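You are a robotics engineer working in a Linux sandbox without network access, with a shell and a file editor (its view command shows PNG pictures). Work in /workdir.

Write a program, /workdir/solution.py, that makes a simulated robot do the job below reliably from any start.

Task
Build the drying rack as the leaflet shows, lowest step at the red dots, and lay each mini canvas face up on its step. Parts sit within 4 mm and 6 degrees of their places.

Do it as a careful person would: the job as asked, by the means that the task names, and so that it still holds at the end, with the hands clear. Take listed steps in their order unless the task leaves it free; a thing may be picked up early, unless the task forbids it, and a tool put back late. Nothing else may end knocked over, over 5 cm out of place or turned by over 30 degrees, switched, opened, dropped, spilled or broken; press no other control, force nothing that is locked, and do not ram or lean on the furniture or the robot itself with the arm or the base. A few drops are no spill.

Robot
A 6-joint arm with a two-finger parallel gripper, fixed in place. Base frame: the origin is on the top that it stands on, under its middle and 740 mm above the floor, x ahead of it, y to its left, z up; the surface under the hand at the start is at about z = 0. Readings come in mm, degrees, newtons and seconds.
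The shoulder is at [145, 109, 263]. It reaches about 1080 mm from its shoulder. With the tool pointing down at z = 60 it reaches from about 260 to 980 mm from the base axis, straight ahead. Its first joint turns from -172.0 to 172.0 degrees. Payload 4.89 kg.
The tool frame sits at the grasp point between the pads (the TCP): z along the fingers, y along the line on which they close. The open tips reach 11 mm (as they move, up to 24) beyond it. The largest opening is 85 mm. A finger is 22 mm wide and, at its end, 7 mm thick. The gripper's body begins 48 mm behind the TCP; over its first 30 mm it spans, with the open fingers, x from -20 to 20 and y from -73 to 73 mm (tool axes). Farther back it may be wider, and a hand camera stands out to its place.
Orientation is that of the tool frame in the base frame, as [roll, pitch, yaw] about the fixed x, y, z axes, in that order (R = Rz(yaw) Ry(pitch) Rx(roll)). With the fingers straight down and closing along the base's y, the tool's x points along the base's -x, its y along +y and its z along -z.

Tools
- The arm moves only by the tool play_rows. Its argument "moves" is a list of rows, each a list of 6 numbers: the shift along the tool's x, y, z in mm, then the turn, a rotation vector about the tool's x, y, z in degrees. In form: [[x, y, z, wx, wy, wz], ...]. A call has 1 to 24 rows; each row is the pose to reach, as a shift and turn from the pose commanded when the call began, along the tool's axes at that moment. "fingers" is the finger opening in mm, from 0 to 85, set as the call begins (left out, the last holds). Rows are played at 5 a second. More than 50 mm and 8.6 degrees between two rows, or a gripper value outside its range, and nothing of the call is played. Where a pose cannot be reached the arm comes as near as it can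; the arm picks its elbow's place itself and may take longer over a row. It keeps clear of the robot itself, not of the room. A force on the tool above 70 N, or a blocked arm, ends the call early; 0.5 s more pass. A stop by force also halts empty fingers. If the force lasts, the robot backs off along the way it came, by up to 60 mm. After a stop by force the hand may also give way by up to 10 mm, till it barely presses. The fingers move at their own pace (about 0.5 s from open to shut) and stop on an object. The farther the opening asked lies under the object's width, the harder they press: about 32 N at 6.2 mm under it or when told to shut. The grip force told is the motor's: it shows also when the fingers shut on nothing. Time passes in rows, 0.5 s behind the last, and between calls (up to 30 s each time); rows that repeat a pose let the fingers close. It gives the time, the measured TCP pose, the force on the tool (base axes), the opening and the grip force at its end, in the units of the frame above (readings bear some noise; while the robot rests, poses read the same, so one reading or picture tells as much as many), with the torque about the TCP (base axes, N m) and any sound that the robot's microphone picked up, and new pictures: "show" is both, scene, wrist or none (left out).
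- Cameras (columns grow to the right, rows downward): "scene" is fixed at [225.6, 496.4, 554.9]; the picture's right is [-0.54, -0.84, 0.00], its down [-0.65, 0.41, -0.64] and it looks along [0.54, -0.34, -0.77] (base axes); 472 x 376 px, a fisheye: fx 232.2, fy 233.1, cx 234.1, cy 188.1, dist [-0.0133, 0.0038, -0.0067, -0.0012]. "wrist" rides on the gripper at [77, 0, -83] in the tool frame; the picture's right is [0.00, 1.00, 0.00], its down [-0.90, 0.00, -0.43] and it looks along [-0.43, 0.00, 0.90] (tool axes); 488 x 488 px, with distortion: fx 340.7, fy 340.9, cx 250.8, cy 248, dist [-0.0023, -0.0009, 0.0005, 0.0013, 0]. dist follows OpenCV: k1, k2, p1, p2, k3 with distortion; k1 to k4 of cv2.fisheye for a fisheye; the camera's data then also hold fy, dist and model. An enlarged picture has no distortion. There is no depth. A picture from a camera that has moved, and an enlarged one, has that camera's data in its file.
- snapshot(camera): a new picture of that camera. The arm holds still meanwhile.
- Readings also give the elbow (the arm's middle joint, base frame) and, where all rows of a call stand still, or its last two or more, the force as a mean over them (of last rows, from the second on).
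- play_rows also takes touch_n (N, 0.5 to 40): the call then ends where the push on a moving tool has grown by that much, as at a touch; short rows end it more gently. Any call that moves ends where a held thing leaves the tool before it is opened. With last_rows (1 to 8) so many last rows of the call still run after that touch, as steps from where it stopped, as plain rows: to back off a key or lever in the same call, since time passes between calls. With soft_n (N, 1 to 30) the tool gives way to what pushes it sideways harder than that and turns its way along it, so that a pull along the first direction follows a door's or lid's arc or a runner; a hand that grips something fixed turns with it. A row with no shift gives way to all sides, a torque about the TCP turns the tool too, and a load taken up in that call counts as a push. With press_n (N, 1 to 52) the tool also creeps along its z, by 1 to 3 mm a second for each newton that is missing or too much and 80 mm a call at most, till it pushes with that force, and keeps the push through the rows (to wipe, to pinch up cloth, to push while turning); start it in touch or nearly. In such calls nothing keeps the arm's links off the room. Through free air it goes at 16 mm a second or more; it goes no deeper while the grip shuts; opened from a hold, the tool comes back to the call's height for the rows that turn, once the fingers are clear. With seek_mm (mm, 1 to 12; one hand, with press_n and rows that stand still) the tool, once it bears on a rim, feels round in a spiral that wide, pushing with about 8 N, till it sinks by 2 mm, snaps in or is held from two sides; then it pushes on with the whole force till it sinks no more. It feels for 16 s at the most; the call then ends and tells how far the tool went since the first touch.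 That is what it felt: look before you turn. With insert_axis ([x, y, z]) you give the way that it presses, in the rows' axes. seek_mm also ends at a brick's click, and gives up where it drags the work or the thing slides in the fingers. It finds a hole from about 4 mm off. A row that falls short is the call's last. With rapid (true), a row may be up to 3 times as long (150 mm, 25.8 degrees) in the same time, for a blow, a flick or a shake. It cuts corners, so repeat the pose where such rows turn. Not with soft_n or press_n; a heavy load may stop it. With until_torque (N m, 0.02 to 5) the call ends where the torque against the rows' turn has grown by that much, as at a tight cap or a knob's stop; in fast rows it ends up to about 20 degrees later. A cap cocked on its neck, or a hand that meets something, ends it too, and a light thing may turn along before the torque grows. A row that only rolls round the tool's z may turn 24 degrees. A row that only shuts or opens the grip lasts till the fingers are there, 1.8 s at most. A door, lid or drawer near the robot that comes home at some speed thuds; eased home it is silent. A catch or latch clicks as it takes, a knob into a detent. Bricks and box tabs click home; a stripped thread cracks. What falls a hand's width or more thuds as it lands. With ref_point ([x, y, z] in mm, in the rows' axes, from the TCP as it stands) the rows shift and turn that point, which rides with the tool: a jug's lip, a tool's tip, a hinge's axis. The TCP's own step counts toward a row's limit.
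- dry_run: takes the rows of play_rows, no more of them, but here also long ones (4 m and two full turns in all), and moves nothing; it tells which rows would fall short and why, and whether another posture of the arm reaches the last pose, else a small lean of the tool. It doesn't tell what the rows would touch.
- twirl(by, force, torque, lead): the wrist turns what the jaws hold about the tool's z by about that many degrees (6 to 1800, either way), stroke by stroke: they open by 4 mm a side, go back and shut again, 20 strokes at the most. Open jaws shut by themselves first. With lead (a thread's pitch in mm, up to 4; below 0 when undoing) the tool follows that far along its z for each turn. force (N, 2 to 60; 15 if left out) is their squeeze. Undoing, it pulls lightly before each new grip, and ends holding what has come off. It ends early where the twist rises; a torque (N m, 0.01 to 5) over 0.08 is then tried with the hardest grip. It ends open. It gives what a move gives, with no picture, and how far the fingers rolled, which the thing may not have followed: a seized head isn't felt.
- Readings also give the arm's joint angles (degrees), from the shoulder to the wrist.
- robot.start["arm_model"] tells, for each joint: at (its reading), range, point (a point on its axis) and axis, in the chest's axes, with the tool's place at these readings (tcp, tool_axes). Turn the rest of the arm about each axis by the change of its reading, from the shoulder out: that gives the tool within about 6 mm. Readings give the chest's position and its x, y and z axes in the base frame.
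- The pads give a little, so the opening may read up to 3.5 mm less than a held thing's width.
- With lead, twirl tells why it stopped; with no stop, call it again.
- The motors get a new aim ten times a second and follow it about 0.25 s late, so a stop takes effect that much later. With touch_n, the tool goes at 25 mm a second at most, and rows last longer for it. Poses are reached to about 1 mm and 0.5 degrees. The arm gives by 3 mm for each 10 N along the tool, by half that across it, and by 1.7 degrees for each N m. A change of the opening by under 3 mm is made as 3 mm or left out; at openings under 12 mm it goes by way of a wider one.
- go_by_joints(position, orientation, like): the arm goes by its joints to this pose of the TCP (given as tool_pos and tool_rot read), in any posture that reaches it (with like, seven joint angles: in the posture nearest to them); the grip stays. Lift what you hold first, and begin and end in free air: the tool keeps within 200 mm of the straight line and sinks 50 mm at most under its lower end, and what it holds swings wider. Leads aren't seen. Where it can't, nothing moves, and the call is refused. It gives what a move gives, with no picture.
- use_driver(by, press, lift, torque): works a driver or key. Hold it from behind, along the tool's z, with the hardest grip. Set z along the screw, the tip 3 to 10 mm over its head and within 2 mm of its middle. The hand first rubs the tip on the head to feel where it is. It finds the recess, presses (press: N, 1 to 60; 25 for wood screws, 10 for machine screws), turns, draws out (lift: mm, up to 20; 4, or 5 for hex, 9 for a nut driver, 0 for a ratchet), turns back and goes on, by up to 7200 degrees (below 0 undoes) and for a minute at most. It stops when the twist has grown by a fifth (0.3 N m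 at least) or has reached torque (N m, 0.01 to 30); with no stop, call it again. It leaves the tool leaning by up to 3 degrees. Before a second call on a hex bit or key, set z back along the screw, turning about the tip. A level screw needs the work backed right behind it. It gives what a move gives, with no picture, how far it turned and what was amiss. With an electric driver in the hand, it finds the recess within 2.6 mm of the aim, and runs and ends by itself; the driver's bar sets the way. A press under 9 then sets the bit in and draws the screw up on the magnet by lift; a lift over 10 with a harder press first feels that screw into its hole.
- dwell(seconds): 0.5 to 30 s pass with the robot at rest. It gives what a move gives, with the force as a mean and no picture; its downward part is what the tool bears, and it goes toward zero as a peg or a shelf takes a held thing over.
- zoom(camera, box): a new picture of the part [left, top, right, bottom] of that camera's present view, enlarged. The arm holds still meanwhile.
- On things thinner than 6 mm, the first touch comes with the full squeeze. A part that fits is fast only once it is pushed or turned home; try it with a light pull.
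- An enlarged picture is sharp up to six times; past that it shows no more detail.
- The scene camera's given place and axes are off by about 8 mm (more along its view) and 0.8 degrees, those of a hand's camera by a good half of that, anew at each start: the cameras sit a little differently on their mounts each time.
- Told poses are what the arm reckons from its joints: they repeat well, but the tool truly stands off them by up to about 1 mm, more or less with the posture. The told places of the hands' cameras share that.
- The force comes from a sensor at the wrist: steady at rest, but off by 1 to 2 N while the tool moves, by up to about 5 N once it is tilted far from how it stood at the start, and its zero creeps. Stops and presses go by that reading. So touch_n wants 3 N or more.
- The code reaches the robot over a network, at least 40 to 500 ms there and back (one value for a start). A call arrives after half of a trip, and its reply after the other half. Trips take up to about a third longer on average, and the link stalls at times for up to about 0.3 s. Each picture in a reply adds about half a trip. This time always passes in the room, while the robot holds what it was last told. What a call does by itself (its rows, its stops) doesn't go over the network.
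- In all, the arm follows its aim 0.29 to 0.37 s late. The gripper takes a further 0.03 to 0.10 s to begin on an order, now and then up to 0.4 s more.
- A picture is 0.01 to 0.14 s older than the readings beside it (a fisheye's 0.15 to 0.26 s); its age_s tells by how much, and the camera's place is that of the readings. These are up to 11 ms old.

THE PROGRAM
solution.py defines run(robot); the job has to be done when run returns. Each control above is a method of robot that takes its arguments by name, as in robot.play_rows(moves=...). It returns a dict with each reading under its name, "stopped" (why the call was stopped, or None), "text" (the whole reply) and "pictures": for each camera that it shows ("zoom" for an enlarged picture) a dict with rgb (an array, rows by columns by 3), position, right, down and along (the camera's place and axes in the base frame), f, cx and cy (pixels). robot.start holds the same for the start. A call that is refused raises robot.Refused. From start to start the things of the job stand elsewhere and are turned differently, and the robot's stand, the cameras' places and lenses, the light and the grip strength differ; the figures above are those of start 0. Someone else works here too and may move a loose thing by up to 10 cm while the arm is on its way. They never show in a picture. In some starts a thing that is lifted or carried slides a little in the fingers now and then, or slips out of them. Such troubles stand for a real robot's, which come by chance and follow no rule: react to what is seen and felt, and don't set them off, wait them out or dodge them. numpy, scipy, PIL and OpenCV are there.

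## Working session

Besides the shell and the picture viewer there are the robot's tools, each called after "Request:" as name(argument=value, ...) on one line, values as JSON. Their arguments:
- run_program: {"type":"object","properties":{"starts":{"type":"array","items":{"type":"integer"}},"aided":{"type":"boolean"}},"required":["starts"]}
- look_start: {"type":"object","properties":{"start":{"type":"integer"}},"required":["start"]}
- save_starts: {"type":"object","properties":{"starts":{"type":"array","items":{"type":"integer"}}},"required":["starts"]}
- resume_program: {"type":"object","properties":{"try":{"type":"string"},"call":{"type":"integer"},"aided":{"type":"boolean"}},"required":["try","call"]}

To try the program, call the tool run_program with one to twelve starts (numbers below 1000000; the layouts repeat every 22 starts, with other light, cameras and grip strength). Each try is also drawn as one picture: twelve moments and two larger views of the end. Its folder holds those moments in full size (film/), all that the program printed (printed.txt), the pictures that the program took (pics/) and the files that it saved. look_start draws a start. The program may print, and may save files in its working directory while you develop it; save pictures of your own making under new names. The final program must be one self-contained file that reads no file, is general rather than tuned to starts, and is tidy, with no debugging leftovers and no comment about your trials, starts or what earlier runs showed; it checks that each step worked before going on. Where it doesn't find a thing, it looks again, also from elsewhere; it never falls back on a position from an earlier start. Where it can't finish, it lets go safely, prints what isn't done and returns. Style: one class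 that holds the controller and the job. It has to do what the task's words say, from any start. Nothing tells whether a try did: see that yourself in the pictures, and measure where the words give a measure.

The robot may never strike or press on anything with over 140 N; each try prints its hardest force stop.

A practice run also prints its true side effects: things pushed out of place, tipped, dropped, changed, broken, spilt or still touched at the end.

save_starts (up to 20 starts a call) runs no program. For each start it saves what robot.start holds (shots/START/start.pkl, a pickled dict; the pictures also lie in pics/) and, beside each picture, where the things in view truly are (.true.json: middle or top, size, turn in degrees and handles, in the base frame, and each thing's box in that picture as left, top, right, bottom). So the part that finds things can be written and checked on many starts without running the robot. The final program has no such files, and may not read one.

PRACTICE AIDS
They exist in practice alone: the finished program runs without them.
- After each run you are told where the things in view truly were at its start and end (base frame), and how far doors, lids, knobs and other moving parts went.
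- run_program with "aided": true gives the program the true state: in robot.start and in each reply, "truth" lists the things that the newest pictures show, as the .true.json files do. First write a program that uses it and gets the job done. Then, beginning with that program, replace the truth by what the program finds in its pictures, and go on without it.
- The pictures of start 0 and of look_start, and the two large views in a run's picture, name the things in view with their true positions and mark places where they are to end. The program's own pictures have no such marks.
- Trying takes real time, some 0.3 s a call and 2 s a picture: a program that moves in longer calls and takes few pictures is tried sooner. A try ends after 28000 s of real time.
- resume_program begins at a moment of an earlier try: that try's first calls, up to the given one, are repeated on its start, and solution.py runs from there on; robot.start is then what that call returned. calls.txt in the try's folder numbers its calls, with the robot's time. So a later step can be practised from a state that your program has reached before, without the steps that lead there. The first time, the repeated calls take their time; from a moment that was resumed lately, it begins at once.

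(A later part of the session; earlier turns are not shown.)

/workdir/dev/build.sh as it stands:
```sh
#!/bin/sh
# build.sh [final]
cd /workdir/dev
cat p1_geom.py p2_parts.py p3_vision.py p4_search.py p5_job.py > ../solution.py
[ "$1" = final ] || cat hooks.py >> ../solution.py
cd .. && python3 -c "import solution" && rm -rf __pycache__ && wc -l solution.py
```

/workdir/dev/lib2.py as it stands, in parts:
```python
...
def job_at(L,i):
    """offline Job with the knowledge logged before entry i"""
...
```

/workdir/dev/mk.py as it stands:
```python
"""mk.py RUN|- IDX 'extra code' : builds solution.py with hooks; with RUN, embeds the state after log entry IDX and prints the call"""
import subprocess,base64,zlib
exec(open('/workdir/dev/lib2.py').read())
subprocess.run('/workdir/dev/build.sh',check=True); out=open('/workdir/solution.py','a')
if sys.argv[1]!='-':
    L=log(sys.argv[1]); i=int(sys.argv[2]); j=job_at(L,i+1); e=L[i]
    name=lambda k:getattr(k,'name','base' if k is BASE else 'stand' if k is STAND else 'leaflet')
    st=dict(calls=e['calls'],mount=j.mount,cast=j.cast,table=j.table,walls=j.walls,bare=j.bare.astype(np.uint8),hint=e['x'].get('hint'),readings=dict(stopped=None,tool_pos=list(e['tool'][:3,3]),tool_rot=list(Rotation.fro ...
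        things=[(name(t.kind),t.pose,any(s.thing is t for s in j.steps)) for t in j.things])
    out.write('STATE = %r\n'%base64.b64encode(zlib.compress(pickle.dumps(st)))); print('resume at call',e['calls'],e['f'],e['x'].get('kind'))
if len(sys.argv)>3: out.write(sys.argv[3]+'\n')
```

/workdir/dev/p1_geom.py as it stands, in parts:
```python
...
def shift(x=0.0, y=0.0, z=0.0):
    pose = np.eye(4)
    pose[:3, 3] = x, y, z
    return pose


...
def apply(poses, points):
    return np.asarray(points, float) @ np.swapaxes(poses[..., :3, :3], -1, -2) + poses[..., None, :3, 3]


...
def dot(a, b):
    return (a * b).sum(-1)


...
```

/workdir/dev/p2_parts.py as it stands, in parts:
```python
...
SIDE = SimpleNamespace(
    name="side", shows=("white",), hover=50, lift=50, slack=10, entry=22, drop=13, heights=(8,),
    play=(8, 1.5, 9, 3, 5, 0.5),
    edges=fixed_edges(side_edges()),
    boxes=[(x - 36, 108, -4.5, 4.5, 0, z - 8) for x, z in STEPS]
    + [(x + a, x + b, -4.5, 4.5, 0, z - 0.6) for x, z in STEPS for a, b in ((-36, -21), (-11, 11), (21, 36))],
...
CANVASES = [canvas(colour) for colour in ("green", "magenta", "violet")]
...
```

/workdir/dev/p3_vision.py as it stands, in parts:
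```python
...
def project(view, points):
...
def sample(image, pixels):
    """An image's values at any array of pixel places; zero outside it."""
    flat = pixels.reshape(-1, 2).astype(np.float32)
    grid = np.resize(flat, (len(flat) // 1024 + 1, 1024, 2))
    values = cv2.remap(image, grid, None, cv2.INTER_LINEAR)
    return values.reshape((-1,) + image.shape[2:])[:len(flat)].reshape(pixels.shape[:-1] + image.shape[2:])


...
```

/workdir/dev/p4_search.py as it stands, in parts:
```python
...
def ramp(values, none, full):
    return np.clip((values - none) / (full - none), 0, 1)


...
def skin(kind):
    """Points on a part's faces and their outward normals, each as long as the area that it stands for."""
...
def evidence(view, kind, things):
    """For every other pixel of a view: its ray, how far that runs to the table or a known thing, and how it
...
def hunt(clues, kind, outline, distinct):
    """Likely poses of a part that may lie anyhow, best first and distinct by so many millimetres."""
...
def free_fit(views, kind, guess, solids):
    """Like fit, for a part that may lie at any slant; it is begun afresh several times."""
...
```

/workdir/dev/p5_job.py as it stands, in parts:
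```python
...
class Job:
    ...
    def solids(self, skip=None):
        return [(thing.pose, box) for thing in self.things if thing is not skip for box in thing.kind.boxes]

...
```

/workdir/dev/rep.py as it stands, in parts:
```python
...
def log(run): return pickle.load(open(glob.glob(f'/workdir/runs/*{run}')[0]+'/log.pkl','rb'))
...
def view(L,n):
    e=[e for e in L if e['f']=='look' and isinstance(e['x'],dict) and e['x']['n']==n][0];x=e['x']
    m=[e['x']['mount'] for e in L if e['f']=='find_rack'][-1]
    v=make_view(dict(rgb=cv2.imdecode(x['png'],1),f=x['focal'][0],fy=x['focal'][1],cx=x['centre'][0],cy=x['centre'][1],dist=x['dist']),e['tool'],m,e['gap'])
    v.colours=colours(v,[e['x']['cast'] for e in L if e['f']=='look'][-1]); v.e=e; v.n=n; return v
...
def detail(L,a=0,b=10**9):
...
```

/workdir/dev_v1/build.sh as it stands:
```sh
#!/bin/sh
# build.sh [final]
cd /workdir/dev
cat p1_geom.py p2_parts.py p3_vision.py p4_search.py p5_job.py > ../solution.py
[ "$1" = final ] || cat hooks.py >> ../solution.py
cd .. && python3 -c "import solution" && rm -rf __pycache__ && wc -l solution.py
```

View /tmp/b.png

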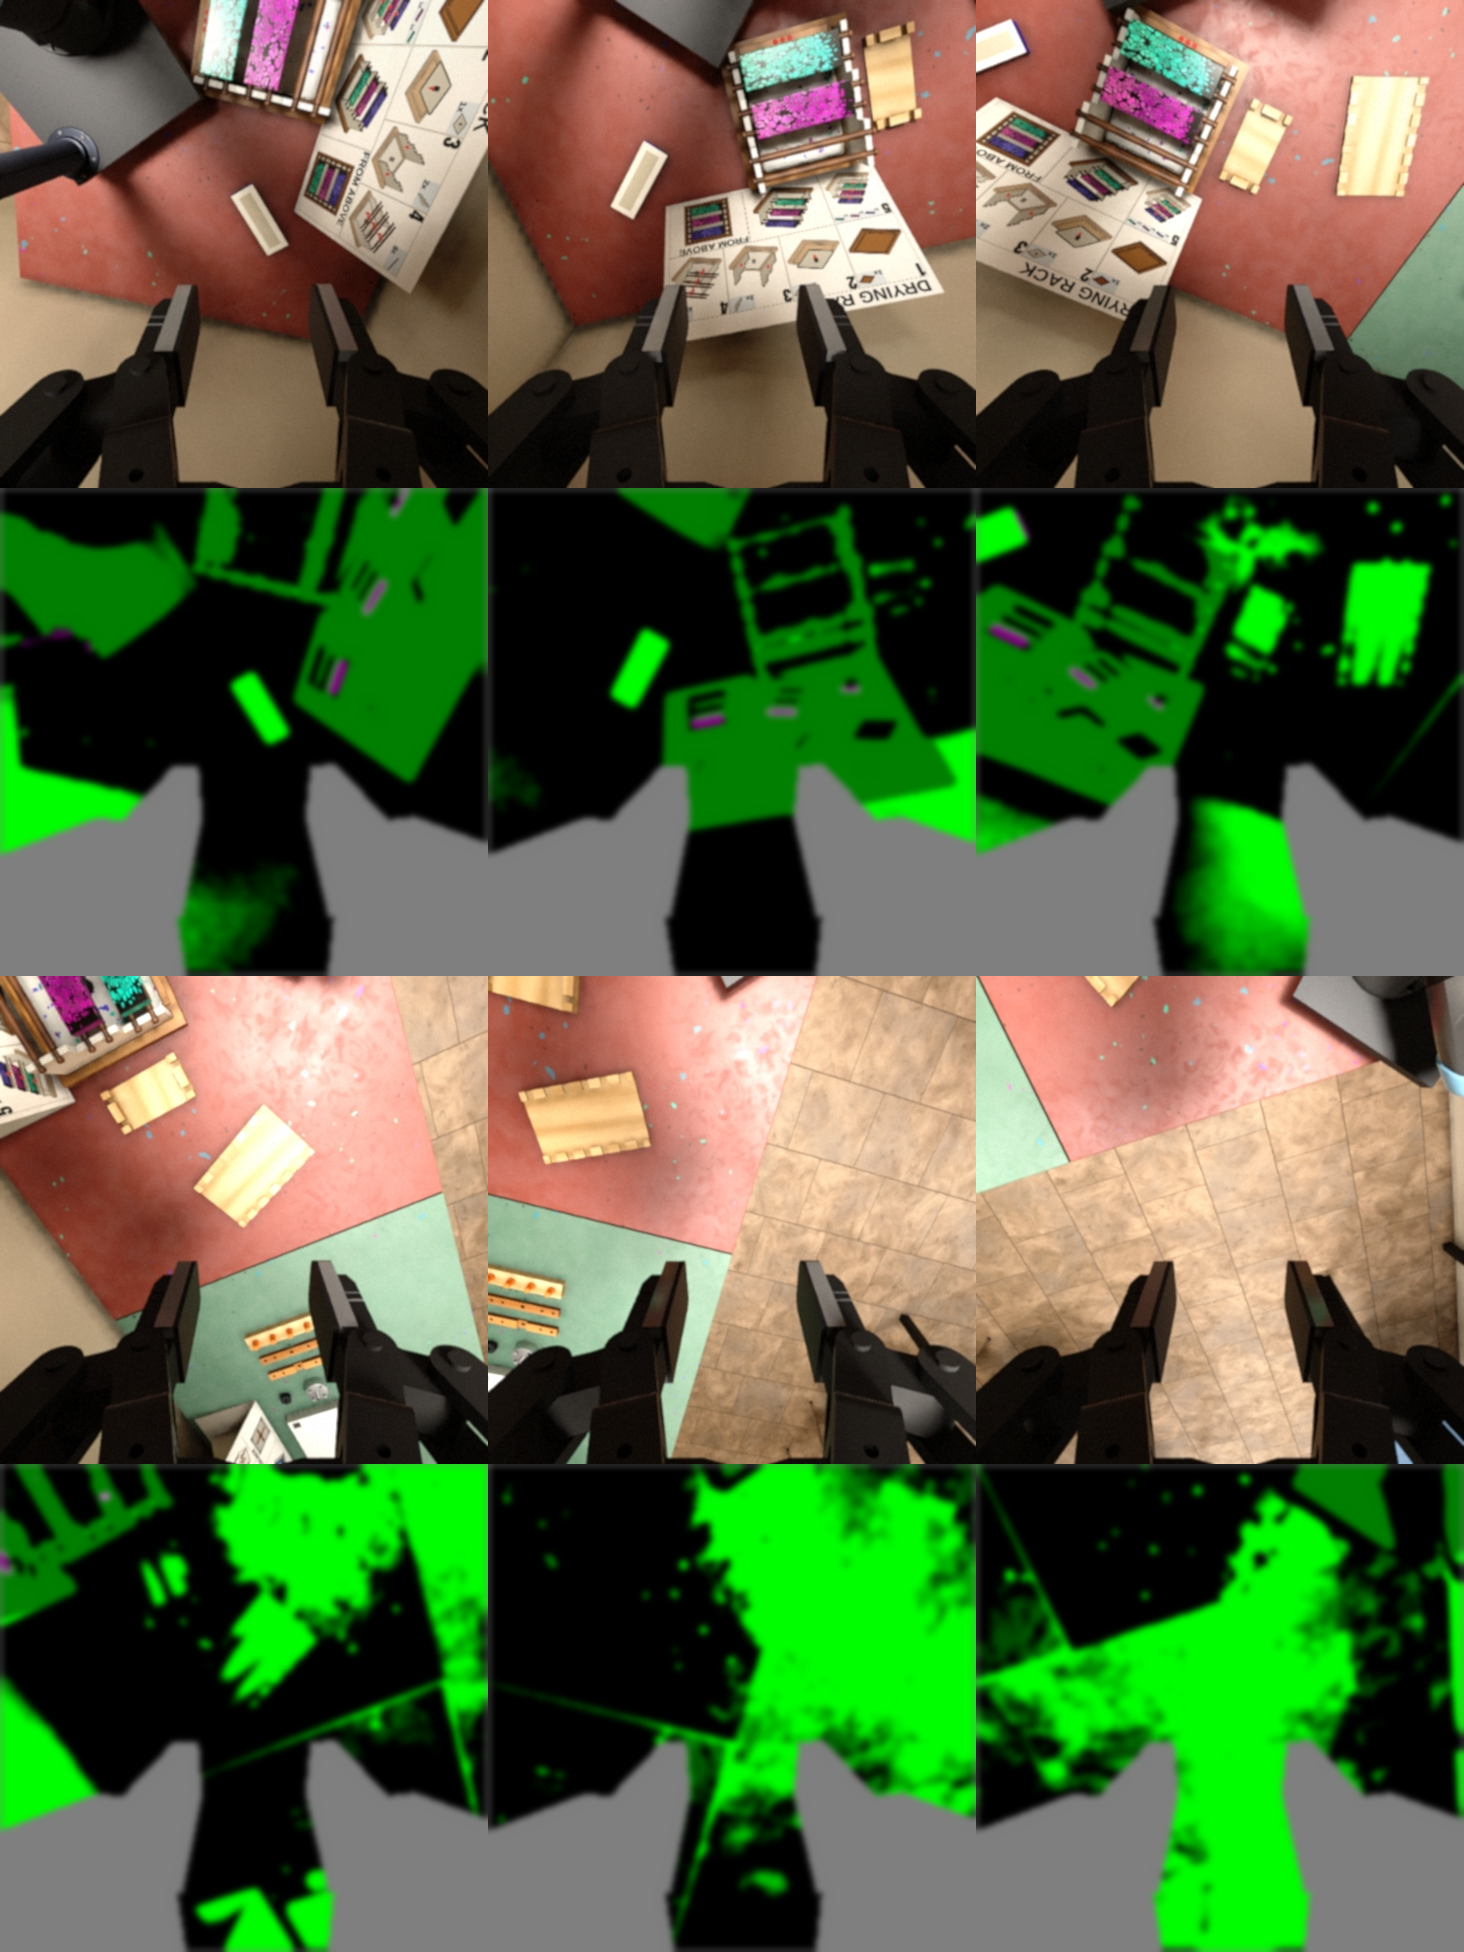

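```bash
cd /workdir && cat > /tmp/e.py <<'E'
import sys; sys.path.insert(0,'/workdir/dev'); from ed import F
with F('p4_search') as f:
    f.top('cover','''
def votes_under(clues, points, normals, poses):
    """For poses of a skin: the votes of the pixels that it covers in all views, the most they could be,
    and how near it comes to what lies behind it."""
    places, facing = apply(poses, points), normals @ np.swapaxes(poses[:, :3, :3], 1, 2)
    total, most, gap = 0, 0, np.inf
    for clue in clues:
        to_eye = clue.view.camera[:3, 3] - places
        distance = norm(to_eye, axis=-1)
        depth, top, under = np.moveaxis(sample(clue.layers, project(clue.view, places) / 2), -1, 0)
        areas = np.maximum(dot(facing, to_eye), 0) / distance ** 3
        total += (areas * np.where(normals[:, 2] < 0, under, top) * (distance < depth + 4)).sum(1)
        most += areas.sum(1)
        gap = np.minimum(gap, abs(depth - distance).min(1))
    return total, most, gap


def cover(clues, kind, poses):
    """How well poses of a part's middle fill a patch of its colour that ends with it, and the most they could.
    Poses in the air or in the table count less."""
    points, normals = skin(kind)
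    points = points - points.mean(0)
    scale = 1 + 24 / np.ptp(points, axis=0)
    total, most, gap = votes_under(clues, points, normals, poses)
    wider, widest, _ = votes_under(clues, points * scale, normals * scale.prod() / scale, poses)
    apart_from_rest = ramp((wider - total) / (widest - most), 0.7, -0.5)
    rests = ramp(gap, 70, 20) * ramp(apply(poses, points)[..., 2].min(1), -40, 0)
    return np.minimum(total, total * apart_from_rest * rests), most
''')
    f.rep('''    points, normals = skin(kind)
    surface, seeds = (points - points.mean(0), normals), []
''','''    points, seeds = skin(kind)[0], []
''')
    f.rep("cover(clues, surface, some)","cover(clues, kind, some)")
    f.rep("cover(clues, surface, families","cover(clues, kind, families")
    f.rep("cover(clues, skin(kind), pose[None])","cover(clues, kind, pose[None] @ shift(*skin(kind)[0].mean(0)))")
E
python3 /tmp/e.py; cat > /tmp/a.py <<'E'
exec(open('/workdir/dev/lib2.py').read())
import time
def test(run,i,K,sets):
    L=log(run); j=job_at(L,i); j.things=[t for t in j.things if t.kind is not K or any(s.thing is t for s in j.steps)]
    for ns in sets:
        vs=[view(L,n) for n in ns]; t0=time.time(); cl=[evidence(v,K,j.things) for v in vs]; t1=time.time(); H=hunt(cl,K,j.table,12 if len(ns)==4 else 120)
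        print(run,ns,'%.1f %.1f'%(t1-t0,time.time()-t1),len(H))
        for h in H[:3]:
            c=cover(cl,K,h[None]@shift(*skin(K)[0].mean(0)))
            print('  ',apply(h,skin(K)[0]).mean(0),h[:3,2],100*c[0]/c[1],'q%.2f'%free_fit(vs,K,h,j.solids())[1] if len(ns)==4 else '')
if __name__=='__main__':
    test('023_start17',200,CANVASES[2],((24,25),(30,31,32,33),(35,36),(37,38,39,40)))
    test('024_start17',60,CANVASES[2],(range(6,12),range(18,24),range(24,28)))
    L=log('019_start12'); print([(i,e['views']) for i,e in enumerate(L) if e['f']=='hunt'])
    test('019_start12',1,SIDE,[e['views'] for e in L if e['f']=='hunt'][:2])
E
python3 /tmp/a.py
```

```text
023_start17 (24, 25) 0.3 3.0 2
   [-179.5 -116.8  193.1] [-0.9  0.  -0.4] [29.8] 
   [-226.7  -95.2  141.8] [-0.4  0.2 -0.9] [29.3] 
023_start17 (30, 31, 32, 33) 0.6 5.4 17
   [-284.4 -150.2  115.7] [-0.9  0.3 -0.3] [25.8] q0.32
   [-289.4 -149.9  113.8] [-0.9  0.2 -0.4] [25.] q0.22
   [-299.8 -145.7  107.6] [-0.9  0.2 -0.5] [25.5] q0.22
023_start17 (35, 36) 0.3 2.9 1
   [ 106.1 -462.1   19.3] [-0. -0. -1.] [65.3] 
023_start17 (37, 38, 39, 40) 0.6 5.6 1
   [ 106.2 -465.2   11.8] [-0.1 -0.  -1. ] [59.7] q0.72
024_start17 range(6, 12) 0.9 8.7 4
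   [ 112.5 -454.5   45.5] [-0.2 -0.3 -0.9] [39.3] 
   [160.5 252.1 190.5] [-0.6  0.2 -0.8] [18.4] 
   [130.3 196.9 159.7] [ 0.1  0.1 -1. ] [17.5] 
024_start17 range(18, 24) 0.9 7.8 5
   [ 116.  -449.    61.9] [-0.2 -0.6 -0.8] [35.4] 
   [102.4 250.  177. ] [ 0.2 -0.1 -1. ] [18.7] 
   [169.1 370.1  33.3] [-0.4  0.5 -0.8] [26.2] 
024_start17 range(24, 28) 0.6 5.0 10
   [408.7 190.3  77.2] [ 0.9 -0.3 -0.4] [10.6] q0.24
   [425.4 174.6  51.3] [ 0.6 -0.1 -0.8] [9.6] q0.17
   [420.3 177.   59.2] [ 0.7 -0.2 -0.7] [9.3] q0.15
[(9, [0, 1]), (26, [2, 3, 4, 5])]
019_start12 [0, 1] 0.3 5.3 1
   [339.1 174.4  36.3] [ 0.  -1.   0.1] [80.4] 
019_start12 [2, 3, 4, 5] 0.6 10.1 1
   [336.3 178.9  37.4] [ 0.  -0.9  0.4] [80.8] q0.69
```

```bash
cd /workdir && python3 dev/mk.py 023_start17 196
```

```text
1511 solution.py
resume at call 764 do violet canvas
```

Request:
resume_program(try="023_start17", call=764, aided=true)

```text
start 17: the program ran to its end; ended at 2364 s after 201 calls; force stops 0; side effects: none; picture: runs/025_start17/film.png
truly, at the start (base frame, mm): drip tray middle [92.0, -297.0, 15.0], turned -137.0 degrees; stepped side middle [434.0, -50.0, 72.0], turned -133.0 degrees; stepped side middle [404.0, -83.0, 72.0], turned -133.0 degrees; wooden rail middle [400.0, 195.0, 14.0], turned -110.0 degrees; wooden rail middle [434.0, 183.0, 14.0], turned -110.0 degrees; wooden rail middle [468.0, 170.0, 14.0], turned -110.0 degrees; wooden rail middle [501.0, 158.0, 14.0], turned -110.0 degrees; wooden rail middle [535.0, 145.0, 14.0], turned -110.0 degrees; wooden rail middle [569.0, 133.0, 14.0], turned -110.0 degrees; green mini canvas middle [35.0, -494.0, 9.0], turned -99.0 degrees; magenta mini canvas middle [140.0, -601.0, 9.0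], turned -126.0 degrees; violet mini canvas middle [-167.0, -351.0, 9.0], turned 17.0 degrees; side stand middle [419.0, -67.0, 13.0], turned -133.0 degrees; leaflet middle [395.0, -413.0, 133.0], turned -136.0 degrees; oak base middle [267.0, -172.0, 18.0], turned -135.0 degrees; rail cradle middle [484.0, 164.0, 7.0], turned -20.0 degrees
truly, at the end (base frame, mm): drip tray middle [293.0, -198.0, 44.0], turned -135.0 degrees; stepped side middle [357.0, -138.0, 77.0], turned -135.0 degrees; stepped side middle [232.0, -262.0, 77.0], turned -135.0 degrees; wooden rail middle [284.0, -189.0, 107.0], turned 45.0 degrees; wooden rail middle [232.0, -138.0, 77.0], turned 45.0 degrees; wooden rail middle [255.0, -160.0, 77.0], turned 45.0 degrees; wooden rail middle [306.0, -211.0, 107.0], turned 45.0 degrees; wooden rail middle [334.0, -239.0, 137.0], turned 45.0 degrees; wooden rail middle [357.0, -262.0, 137.0], turned 45.0 degrees; green mini canvas middle [243.0, -150.0, 91.0], turned -135.0 degrees; magenta mini canvas middle [294.0, -200.0, 121.0], turned -135.0 degrees; violet mini canvas middle [345.0, -252.0, 151.0], turned -135.0 degrees; leaflet middle [395.0, -413.0, 133.0], turned -136.0 degrees; oak base middle [294.0, -200.0, 18.0], turned -135.0 degrees; side stand middle [419.0, -67.0, 13.0], turned -133.0 degrees
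The rack is built and the canvases lie on it.
```

```bash
cd /workdir && python3 dev/rep.py 025_start17 | grep -v "search\|hunt" | cut -c1-230 | tail -42
```

```text
241  fit violet canvas [30] q0.72 moved [ 0.4  0.1  3.  -0.   1.3  0. ] [3.8 1.2 -1.0 p88.8 y-167.2]
244  play {'touch_n': 5} left [0.  0.2 2.8] gap 51.2 [-2.1, -1.1, -1.1] stopped in row 11: the force on the tool 
245 SEAT t2172 call 883 cpu0  True [ 0.   0.3 -1.3]
246  play {'fingers': 61} left [0. 0. 0.] gap 61.1 [-1.7, -1.0, -1.5]  
249 DO t2176 call 885 cpu139 
301 RECOVER cpu17  [(array([382.7, 381.3,  76.4]), 'tilt 90 yaw -4')] truth [([384.0, 381.0, 76.0], 141.0, 90)]
302 PLAN violet canvas True grip [  4.8   0.  -16.4   0.  -20.    0. ] to [ 345.5 -250.8  150.7    0.    -0.1   45. ] cpu0
303  play {'fingers': 61} left [ 0.2 -0.1  0. ] gap 61.1 [1.0, -0.7, -1.5]  
309  fit violet canvas [37] q0.49 moved [ 0.  -0.4 -3.4 -0.  -0.  -0. ] [2.2 -0.2 0.4 p89.7 y34.7]
311  play {'touch_n': 5} left [ 0.2  0.1 -0.2] gap 61.1 [1.8, -0.4, -3.1]  
312  play {'fingers': 43.8} left [ 0.2  0.1 -0.2] gap 51.2 [2.2, -0.6, -3.0]  
316  fit violet canvas [38] q0.61 moved [ 1.4  0.1 -0.3 -0.   0.   0.1] [2.3 -0.1 -1.5 p89.7 y20.2]
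317  fit violet canvas [38] q0.62 moved [ 1.5  0.1 -0.5  0.   0.1  0.1] [2.4 -0.1 -1.6 p89.6 y12.9]
323  fit violet canvas [39] q0.59 moved [-0.1  0.1  0.3  0.  -0.5 -0. ] [-1.4 -0.5 -1.5 p-0.4 y-179.9]
324  fit violet canvas [39] q0.63 moved [-0.1  0.1  0.4  0.  -0.7  0. ] [-1.4 -0.6 -1.4 p-0.7 y-179.9]
327  play {'touch_n': 5} left [ 0.2 -0.2  3.2] gap 50.7 [-0.5, -0.4, -0.1] stopped in row 11: the force on the tool 
328 SEAT t2293 call 927 cpu0  True [ 0.3 -0.2 -0.8]
329  play {'fingers': 61} left [0. 0. 0.] gap 61.1 [-0.1, -0.1, -1.2]  
341  fit violet canvas [40, 41] q0.63 moved [-0.5 -0.1 -0.   0.  -0.   0.3] [-0.7 -0.4 -0.3 p-0.1 y-179.8]
342  fit violet canvas [40, 41] q0.63 moved [-0.5 -0.1 -0.   0.  -0.   0.3] [-0.7 -0.4 -0.3 p-0.1 y-179.7]
344 DO t2306 call 935 cpu26 
345 PLAN violet canvas True grip [  0.    0.  -13.9   0.    0.    0. ] to [ 345.5 -250.8  150.7    0.    -0.1   45. ] cpu1
346  play {'fingers': 61} left [0.  0.1 0.1] gap 61.1 [-1.7, -0.6, -1.6]  
352  fit violet canvas [42] q0.55 moved [ 0.6  0.6  0.  -0.   0.   0. ] [-0.2 0.2 -0.3 p0.1 y0.3]
354  play {'touch_n': 5} left [-0.4 -0.5  0.3] gap 61.1 [-1.3, -0.5, -0.9]  
355  play {'fingers': 43.8} left [-0.4 -0.4  0.5] gap 51.2 [-1.0, -0.7, -0.8]  
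359  fit violet canvas [43] q0.60 moved [-0.6  0.2 -0.8  0.  -0.  -0.3] [-0.2 0.4 -0.7 p0.2 y0.3]
360  fit violet canvas [43] q0.65 moved [-0.6  0.3 -1.   0.  -0.2 -0.3] [-0.2 0.5 -1.0 p-0.0 y0.3]
366  fit violet canvas [44] q0.64 moved [ 0.4 -0.1 -0.4 -0.  -0.1 -0. ] [0.4 0.7 -1.6 p-0.1 y-0.1]
367  fit violet canvas [44] q0.70 moved [-0.2  0.  -1.   0.  -0.8 -0.2] [-0.2 0.8 -2.2 p-0.9 y-0.2]
370  play {'touch_n': 5} left [ 0.2 -0.6  3.4] gap 51.2 [-1.1, -0.5, -0.6] stopped in row 11: the force on the tool 
371 SEAT t2343 call 951 cpu0  True [ 0.2 -0.6 -0.6]
372  play {'fingers': 61} left [0. 0. 0.] gap 61.1 [-1.3, -0.9, -1.1]  
384  fit violet canvas [45, 46] q0.60 moved [-0.8 -0.3  0.   0.   0.  -0.2] [0.4 0.2 -0.3 p-0.1 y-0.2]
385  fit violet canvas [45, 46] q0.60 moved [-0.9 -0.3  0.   0.  -0.  -0.2] [0.3 0.2 -0.3 p-0.1 y-0.2]
387 DO t2356 call 959 cpu2 
397  fit green canvas [47, 48] q0.56 moved [-0.7 -0.2  0.   0.   0.  -0.5] [0.6 0.1 -0.2 p-0.1 y-0.6]
398  fit green canvas [47, 48] q0.56 moved [-0.8 -0.2  0.   0.   0.  -0.6] [0.6 0.1 -0.2 p-0.1 y-0.7]
399  fit magenta canvas [47, 48] q0.55 moved [-0.3 -0.2  0.   0.  -0.  -0.3] [0.2 -0.5 -0.2 p-0.1 y-0.4]
400  fit magenta canvas [47, 48] q0.55 moved [-0.4 -0.2  0.   0.  -0.  -0.4] [0.2 -0.5 -0.2 p-0.1 y-0.4]
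401  fit violet canvas [47, 48] q0.59 moved [-0.8 -0.3  0.   0.   0.  -0.1] [0.4 0.2 -0.3 p-0.1 y-0.2]
402  fit violet canvas [47, 48] q0.59 moved [-0.9 -0.3  0.   0.  -0.  -0.2] [0.3 0.2 -0.3 p-0.1 y-0.2]
```

View /workdir/runs/025_start17/film.png

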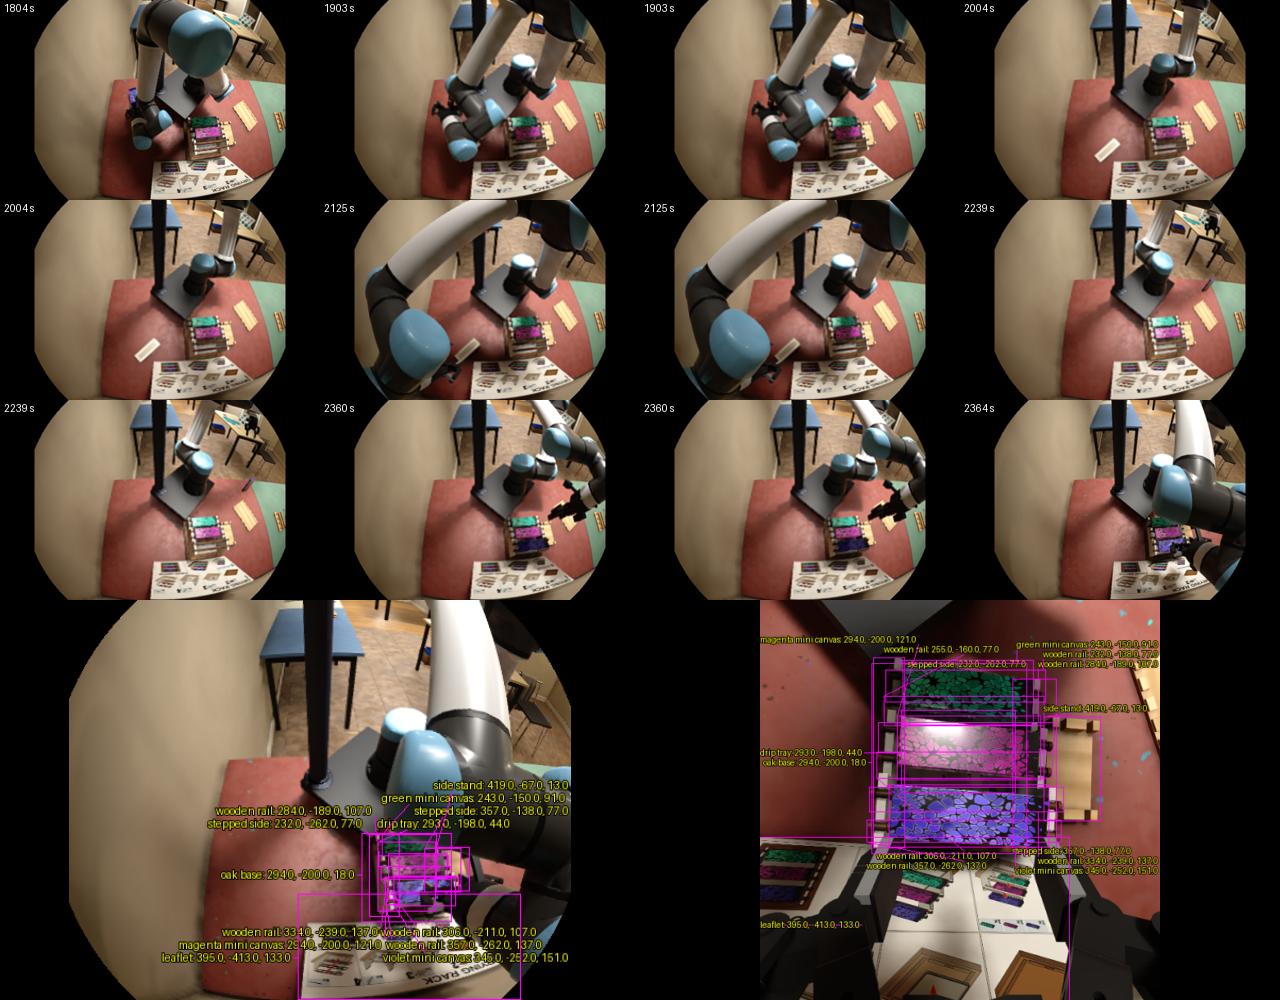

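```bash
cd /workdir && python3 dev/mk.py - 0
```

```text
1511 solution.py
```

Request:
run_program(starts=[17,10,12], aided=true)

```text
start 17: the program ran to its end; ended at 1094 s after 493 calls; force stops 0; side effects: none; picture: runs/026_start17/film.png
truly, at the start (base frame, mm): drip tray middle [92.0, -297.0, 15.0], turned -137.0 degrees; stepped side middle [434.0, -50.0, 72.0], turned -133.0 degrees; stepped side middle [404.0, -83.0, 72.0], turned -133.0 degrees; wooden rail middle [400.0, 195.0, 14.0], turned -110.0 degrees; wooden rail middle [434.0, 183.0, 14.0], turned -110.0 degrees; wooden rail middle [468.0, 170.0, 14.0], turned -110.0 degrees; wooden rail middle [501.0, 158.0, 14.0], turned -110.0 degrees; wooden rail middle [535.0, 145.0, 14.0], turned -110.0 degrees; wooden rail middle [569.0, 133.0, 14.0], turned -110.0 degrees; green mini canvas middle [35.0, -494.0, 9.0], turned -99.0 degrees; magenta mini canvas middle [140.0, -601.0, 9.0], turned -126.0 degrees; violet mini canvas middle [-167.0, -351.0, 9.0], turned 17.0 degrees; side stand middle [419.0, -67.0, 13.0], turned -133.0 degrees; leaflet middle [395.0, -413.0, 133.0], turned -136.0 degrees; oak base middle [267.0, -172.0, 18.0], turned -135.0 degrees; rail cradle middle [484.0, 164.0, 7.0], turned -20.0 degrees
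truly, at the end (base frame, mm): drip tray middle [298.0, -203.0, 44.0], turned -135.0 degrees; stepped side middle [359.0, -140.0, 77.0], turned -135.0 degrees; stepped side middle [235.0, -265.0, 77.0], turned -135.0 degrees; wooden rail middle [286.0, -191.0, 107.0], turned 45.0 degrees; wooden rail middle [235.0, -140.0, 77.0], turned 45.0 degrees; wooden rail middle [257.0, -163.0, 77.0], turned 45.0 degrees; wooden rail middle [308.0, -214.0, 107.0], turned 45.0 degrees; wooden rail middle [337.0, -242.0, 137.0], turned 45.0 degrees; wooden rail middle [359.0, -264.0, 137.0], turned 45.0 degrees; green mini canvas middle [246.0, -151.0, 91.0], turned -135.0 degrees; magenta mini canvas middle [298.0, -203.0, 121.0], turned -135.0 degrees; violet mini canvas middle [347.0, -253.0, 151.0], turned -135.0 degrees; leaflet middle [397.0, -415.0, 133.0], turned -136.0 degrees; oak base middle [297.0, -202.0, 18.0], turned -135.0 degrees; side stand middle [419.0, -67.0, 13.0], turned -133.0 degrees
Taking up the violet canvas again: the violet canvas is not where it was
Taking up the violet canvas again: the violet canvas is not where it was
The rack is built and the canvases lie on it.

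start 10: the program ran to its end; ended at 879 s after 463 calls; force stops 0; side effects: none; picture: runs/026_start10/film.png
truly, at the start (base frame, mm): drip tray middle [467.0, -24.0, 15.0], turned -46.0 degrees; stepped side middle [183.0, 298.0, 72.0], turned -38.0 degrees; stepped side middle [219.0, 270.0, 72.0], turned -38.0 degrees; wooden rail middle [57.0, 388.0, 14.0], turned -30.0 degrees; wooden rail middle [75.0, 419.0, 14.0], turned -30.0 degrees; wooden rail middle [93.0, 450.0, 14.0], turned -30.0 degrees; wooden rail middle [111.0, 481.0, 14.0], turned -30.0 degrees; wooden rail middle [129.0, 513.0, 14.0], turned -30.0 degrees; wooden rail middle [147.0, 544.0, 14.0], turned -30.0 degrees; green mini canvas middle [645.0, -169.0, 9.0], turned -39.0 degrees; magenta mini canvas middle [764.0, 11.0, 9.0], turned 30.0 degrees; violet mini canvas middle [431.0, -302.0, 9.0], turned 65.0 degrees; rail cradle middle [102.0, 466.0, 7.0], turned 60.0 degrees; side stand middle [201.0, 284.0, 13.0], turned -38.0 degrees
truly, at the end (base frame, mm): drip tray middle [312.0, 124.0, 44.0], turned 135.0 degrees; stepped side middle [251.0, 187.0, 77.0], turned -45.0 degrees; stepped side middle [375.0, 63.0, 77.0], turned -45.0 degrees; wooden rail middle [251.0, 63.0, 77.0], turned 135.0 degrees; wooden rail middle [274.0, 85.0, 77.0], turned 135.0 degrees; wooden rail middle [302.0, 113.0, 107.0], turned 135.0 degrees; wooden rail middle [324.0, 136.0, 107.0], turned 135.0 degrees; wooden rail middle [353.0, 164.0, 137.0], turned 135.0 degrees; wooden rail middle [375.0, 187.0, 137.0], turned 135.0 degrees; green mini canvas middle [263.0, 73.0, 91.0], turned -45.0 degrees; magenta mini canvas middle [314.0, 126.0, 121.0], turned -45.0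 degrees; violet mini canvas middle [364.0, 176.0, 151.0], turned -45.0 degrees; leaflet middle [593.0, 226.0, 133.0], turned -43.0 degrees; oak base middle [313.0, 125.0, 18.0], turned -45.0 degrees; side stand middle [201.0, 284.0, 13.0], turned -38.0 degrees
Taking up the tray again: the tray is not where it was
Taking up the green canvas again: the green canvas slipped out
The rack is built and the canvases lie on it.

start 12: the program ran to its end; ended at 1826 s after 975 calls; force stops 0; side effects: none; picture: runs/026_start12/film.png
truly, at the start (base frame, mm): drip tray middle [314.0, -171.0, 15.0], turned -88.0 degrees; stepped side middle [316.0, 272.0, 72.0], turned -93.0 degrees; stepped side middle [313.0, 227.0, 72.0], turned -93.0 degrees; wooden rail middle [248.0, 499.0, 14.0], turned -120.0 degrees; wooden rail middle [279.0, 481.0, 14.0], turned -120.0 degrees; wooden rail middle [310.0, 463.0, 14.0], turned -120.0 degrees; wooden rail middle [342.0, 446.0, 14.0], turned -120.0 degrees; wooden rail middle [373.0, 428.0, 14.0], turned -120.0 degrees; wooden rail middle [404.0, 410.0, 14.0], turned -120.0 degrees; green mini canvas middle [353.0, -368.0, 9.0], turned -93.0 degrees; magenta mini canvas middle [530.0, -374.0, 9.0], turned 42.0 degrees; leaflet middle [551.0, -25.0, 133.0], turned -90.0 degrees; oak base middle [310.0, 67.0, 18.0], turned -90.0 degrees
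truly, at the end (base frame, mm): drip tray middle [310.0, 66.0, 44.0], turned -90.0 degrees; stepped side middle [309.0, 156.0, 77.0], turned -90.0 degrees; stepped side middle [309.0, -21.0, 77.0], turned -90.0 degrees; wooden rail middle [397.0, 79.0, 92.0], turned 90.0 degrees; wooden rail middle [365.0, 67.0, 137.0], turned 90.0 degrees; wooden rail middle [325.0, 68.0, 107.0], turned 90.0 degrees; wooden rail middle [293.0, 68.0, 107.0], turned 90.0 degrees; green mini canvas middle [239.0, 68.0, 91.0], turned -90.0 degrees; magenta mini canvas middle [311.0, 67.0, 121.0], turned -90.0 degrees; violet mini canvas middle [456.0, 83.0, 26.0], turned -90.0 degrees
Taking up the violet canvas again: the violet canvas is not where it was
Taking up the violet canvas again: no violet canvas is to be seen
Taking up the violet canvas again: no violet canvas is to be seen
Taking up the violet canvas again: no violet canvas is to be seen
Taking up the violet canvas again: no violet canvas is to be seen
Taking up the violet canvas again: no violet canvas is to be seen
Taking up the violet canvas again: no violet canvas is to be seen
Taking up the violet canvas again: no violet canvas is to be seen
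Taking up the violet canvas again: no violet canvas is to be seen
Not in place: violet canvas
```

```bash
cd /workdir && python3 dev/rep.py b 026 | cut -c1-900; python3 - <<'E'
exec(open('/workdir/dev/lib2.py').read())
L=log('026_start12'); i=[i for i,e in enumerate(L) if e['f']=='plan' and 'violet' in e['x']['kind']][0]; detail(L,i,i+125)
E
```

```text
026_start10 t878 rack(313, 125, 45) [ 0.4  0.2 -0.5 -0. ] | tray <<157 the tray is not where it was')>> | tray rec.. z0.9 | side.. z10.4 | side.. z2.3 | rail.. z1.0 | rail.. z1.1 | rail.. z0.8 | rail.. z0.3 | rail.. z0.6 | rail.. z0.1 | gree. <<622 the green canvas slipped out')>> | gree rec.. z0.3 | mage.. z0.4 | viol.. z0.4
026_start12 t1826 rack(310, 67, 0) [ 0.1 -0.2 -0.1 -0.2] | tray.. z-1.5 | side.. z-1.0 | side.. z11.4 | rail.. z0.2 | rail.. z-0.1 | rail.. z-0.1 | rail.. z-0.3 | rail.. z-0.2 | rail. (hand q0.25/0.25 [12.0 -0.9 10.8 p0.1 y-0.1]). z-3.8 | gree.. z-0.4 | mage. (hand q0.29/0.75 [-0.0 0.6 -0.7 p0.1 y-0.5]). z-0.2 | viol.. z-0.0 <<683 >> | viol staged. <<698 the violet canvas is not where it was')>> | viol rec!16 rec <<833 no violet canvas is to be seen')>> | viol rec <<983 no violet canvas is to be seen')>> | viol rec <<1157 no violet canvas is to be seen')>> | viol rec <<1289 no violet canvas is to be seen')>> | viol!16 rec <<1414 no violet canvas is to be seen')>> | viol rec <<1522 no violet canvas is to be seen')>> | viol rec <<1612 no violet canvas is to be seen')>> | viol rec <<1762 no violet canvas is to be seen')>>
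026_start17 t1093 rack(267, -172, -45) [-0.3  0.1  0.4  0.1] | tray.... z0.6 | side.. z12.5 | side. (hand q0.38/0.39 [-0.3 0.4 -0.7 p0.0 y-0.2]). z-0.8 | rail... z-1.0 | rail.. z-1.3 | rail.. z-0.8 | rail.. z-0.9 | rail.. z-1.2 | rail.. z-0.9 | gree.. z-1.3 | mage.. z-0.5 | viol. <<683 the violet canvas is not where it was')>> | viol rec. <<733 the violet canvas is not where it was')>> | viol rec.. z-1.7
641 PLAN violet canvas True grip [  0.    0.  -13.9   0.    0.    0. ] to [381.9  66.6 151.4  -0.1  -0.   89.8] cpu0
642  play {'fingers': 61} left [-0.2  0.1  0.1] gap 60.8 [-0.9, 0.7, -0.5]  
648  fit violet canvas [81] q0.69 moved [-0.2  0.4  0.  -0.   0.  -0.1] [0.2 0.2 -0.5 p0.0 y-0.4]
650  play {'touch_n': 5} left [ 0.5 -0.3  0.2] gap 60.8 [-1.0, 0.5, 0.2]  
651  play {'fingers': 43.8} left [ 0.6 -0.3  0.3] gap 50.9 [-0.8, 0.1, 0.0]  
655  fit violet canvas [82] q0.70 moved [-0.5  0.2 -0.5  0.   0.  -0.4] [-0.9 -0.7 -0.3 p0.0 y-0.5]
656  fit violet canvas [82] q0.73 moved [-0.6  0.2 -0.6  0.   0.2 -0.5] [-1.0 -0.7 -0.4 p0.2 y-0.6]
662  fit violet canvas [83] q0.72 moved [-0.   0.3  0.1  0.   0.1 -0.1] [-0.8 0.5 -0.6 p0.0 y-0.3]
663  fit violet canvas [83] q0.77 moved [-0.1  0.4  0.1  0.   0.3 -0.1] [-0.8 0.6 -0.6 p0.2 y-0.3]
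666  play {'touch_n': 5} left [ 0.3 -0.2  4. ] gap 50.9 [-0.8, 0.2, 1.0] stopped in row 11: the force on the tool 
667 SEAT t685 call 389 cpu0  True [ 0.3 -0.2 -0. ]
668  play {'fingers': 61} left [0. 0. 0.] gap 60.8 [-0.9, 0.3, 0.3]  
680  fit violet canvas [84, 85] q0.38 moved [0.1 0.2 0.  0.  0.  0. ] [-16.3 74.2 125.4 p0.0 y-0.1]
681  fit violet canvas [84, 85] q0.52 moved [ 0.2 -4.3  0.   0.   0.  -0. ] [-16.1 69.7 125.4 p0.0 y-0.2]
683 DO t696 call 397 cpu2 
684 PLAN violet canvas False grip [ -64.8   -0.    15.7 -166.3    0.   -68.9] to [580.1 468.5  76.  -82.3 -59.8 -82.3] cpu11
685  play {'fingers': 61} left [-0.1  0.1  0.1] gap 60.8 [-0.9, 0.5, -1.0]  
691  fit violet canvas [86] q0.45 moved [ 0.4  1.5  0.  -0.   0.  -0.2] [-15.8 68.3 125.4 p0.0 y0.0]
693  play {'touch_n': 5} left [-0.1 -0.7 -0.5] gap 60.8 [2.3, -0.4, -1.6]  
694  play {'fingers': 43.8} left [-0.2 -0.7 -0.5] gap 44.2 [2.6, -0.2, -1.3]  
695  play {'fingers': 61} left [-0.2 -0.7 -0.5] gap 60.8 [2.7, -0.1, -1.3]  
697 PICK t726 call 407 cpu0 Trouble('the violet canvas is not where it was')
698 DO t726 call 407 cpu11 Trouble('the violet canvas is not where it was')
707  hunt [87, 88] [array([439.9,  81.8,  12.6])]
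724  hunt [89, 90, 91, 92] []
725  search violet 89 []
726 RECOVER cpu10  [] truth [([456.0, 83.0, 26.0], -90.0, 121)]
747  short would fall short: row 10, 11, 12, 13, 14 (row 10: the arm would meet the robot's body; short by 6.0 mm and 7.0 degrees; no clear posture reaches the last pose from here; it does with the tool turned by [9.0, 12.0, 0.0] degrees about the base axes)
763 TRAVEL t775 call 457 cpu1 NoWay('there is no clear way')
```

```bash
cd /workdir && python3 - <<'E'
exec(open('/workdir/dev/lib2.py').read())
L=log('026_start12'); I=[i for i,e in enumerate(L) if e['f']=='plan' and 'rail' in e['x']['kind']]; detail(L,I[-1],I[-1]+75)
ns=[e['x']['n'] for e in L[I[-1]:I[-1]+50] if e['f']=='look']; print(ns)
for i in range(I[-1],I[-1]+48):
    e=L[i]
    if e['f']=='look': print(i,e['x']['n'],[t[1:4] for t in e['truth'] if 'rail' in t[0] and t[1][0]>380])
ims=[view(L,n).rgb.astype(np.uint8) for n in ns[:6]]
ims=[cv2.resize(i,(488,488)) for i in ims]
cv2.imwrite('/tmp/b.png',np.vstack([np.hstack(ims[:3]),np.hstack(ims[3:6])])[...,::-1])
E
```

```text
490 PLAN rail True grip [ -12.    -0.   -19.5   -0.    -0.  -180. ] to [398.   66.6 137.   -0.1  -0.   89.8] cpu1
491  play {'fingers': 25} left [0. 0. 0.] gap 24.3 [-0.6, 0.6, -0.7]  
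497  fit rail [64] q0.56 moved [ 0.3  0.1  0.   0.   0.  -0.3] [0.3 0.2 -0.0 p0.0 y0.0]
499  play {'touch_n': 5} left [0.7 0.8 0.3] gap 24.3 [-0.7, 0.7, 0.6]  
500  play {'fingers': 4.699999999999999} left [0.8 0.8 0.4] gap 11.5 [-0.9, -0.9, 3.3]  
504  fit rail [65] q0.70 moved [ 0.8 -0.3 -0.2 -0.1 -0.  -0.1] [-0.0 -0.5 1.0 p-0.0 y-0.3]
505  fit rail [65] q0.72 moved [ 0.9 -0.4 -0.7 -0.   0.2 -0.1] [0.1 -0.6 0.5 p0.2 y-0.3]
511  fit rail [66] q0.25 moved [-0.8  0.1 -0.2  0.   0.1 -0.1] [12.0 -0.9 10.8 p0.1 y-0.1]
512  fit rail [66] q0.25 moved [-7.7  0.2  7.4  0.  -0.4  0.1] [5.1 -0.8 18.4 p-0.4 y0.2]
515  play {'touch_n': 5} left [-0.4  0.4  0.2] gap 11.5 [-1.2, 4.1, 1.9]  
516 SEAT t528 call 304 cpu0  True [-0.5  0.5 -3.8]
517  play {'fingers': 25} left [-0.5  0.7  0. ] gap 25.6 [-1.1, 0.1, 0.4]  
529  fit rail [67, 68] q0.34 moved [-0.7  1.   0.2 -0.   0.   0.1] [-2.1 -32.0 0.2 p0.1 y-0.1]
530  fit rail [67, 68] q0.35 moved [-2.7  2.4  1.4 -0.  -2.5 -0.7] [-4.1 -30.6 1.4 p-2.5 y-0.8]
532 DO t541 call 312 cpu2 
542  fit rail [69, 70] q0.65 moved [ 1.1  0.2 -0.   0.   0.  -0. ] [0.3 0.2 -0.2 p0.0 y-0.2]
543  fit rail [69, 70] q0.65 moved [ 1.2  0.2 -0.   0.   0.1 -0. ] [0.3 0.2 -0.3 p0.1 y-0.2]
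544  fit rail [69, 70] q0.65 moved [ 1.1  0.2 -0.   0.  -0.  -0.1] [0.1 0.1 -0.2 p0.0 y-0.3]
545  fit rail [69, 70] q0.65 moved [ 1.1  0.2 -0.  -0.  -0.  -0.1] [0.2 0.1 -0.2 p0.0 y-0.3]
546  fit rail [69, 70] q0.67 moved [ 0.9  0.9  0.2  0.  -0.   0. ] [-0.1 -0.1 0.1 p0.0 y-0.2]
547  fit rail [69, 70] q0.67 moved [ 0.9  0.9  0.3 -0.  -0.1  0. ] [-0.1 -0.1 0.2 p-0.0 y-0.2]
548  fit rail [69, 70] q0.70 moved [0.9 1.  0.1 0.  0.  0. ] [-0.2 0.0 -0.0 p0.1 y-0.2]
549  fit rail [69, 70] q0.70 moved [1.  1.  0.1 0.  0.1 0. ] [-0.2 0.0 0.0 p0.1 y-0.2]
550  fit rail [69, 70] q0.68 moved [ 1.2  1.1 -0.  -0.  -0.  -0. ] [-0.1 0.1 -0.1 p-0.0 y-0.2]
551  fit rail [69, 70] q0.68 moved [ 1.3  1.1 -0.  -0.  -0.1 -0. ] [-0.0 0.1 -0.1 p-0.0 y-0.2]
552  fit rail [69, 70] q0.36 moved [-0.4  0.6  0.3  0.   0.  -0. ] [-1.9 -32.3 0.3 p0.1 y-0.2]
553  fit rail [69, 70] q0.37 moved [-1.7  2.   3.4  0.  -0.1 -0.8] [-3.1 -30.9 3.4 p-0.1 y-0.9]
555 PLAN green canvas True grip [-22.6   0.  -16.6   0.   33.    0. ] to [238.   67.1  91.2  -0.1  -0.   89.8] cpu0
556  play {'fingers': 61} left [-0.1  0.1  0. ] gap 61.4 [-0.9, 0.4, -1.7]  
562  fit green canvas [71] q0.72 moved [-0.7 -0.6  0.  -0.   0.   0. ] [-1.8 -0.1 -0.5 p0.0 y0.0]
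564  play {'touch_n': 5} left [-0.1  0.4  0.3] gap 61.1 [1.6, 0.0, -1.0]  
[64, 65, 66, 67, 68, 69]
496 64 []
503 65 []
510 66 [([398.0, 54.0, 160.0], 90.0, 45)]
523 67 [([397.0, 79.0, 92.0], 90.0, 32)]
527 68 [([397.0, 79.0, 92.0], 90.0, 32)]
536 69 [([397.0, 79.0, 92.0], 90.0, 32)]
```

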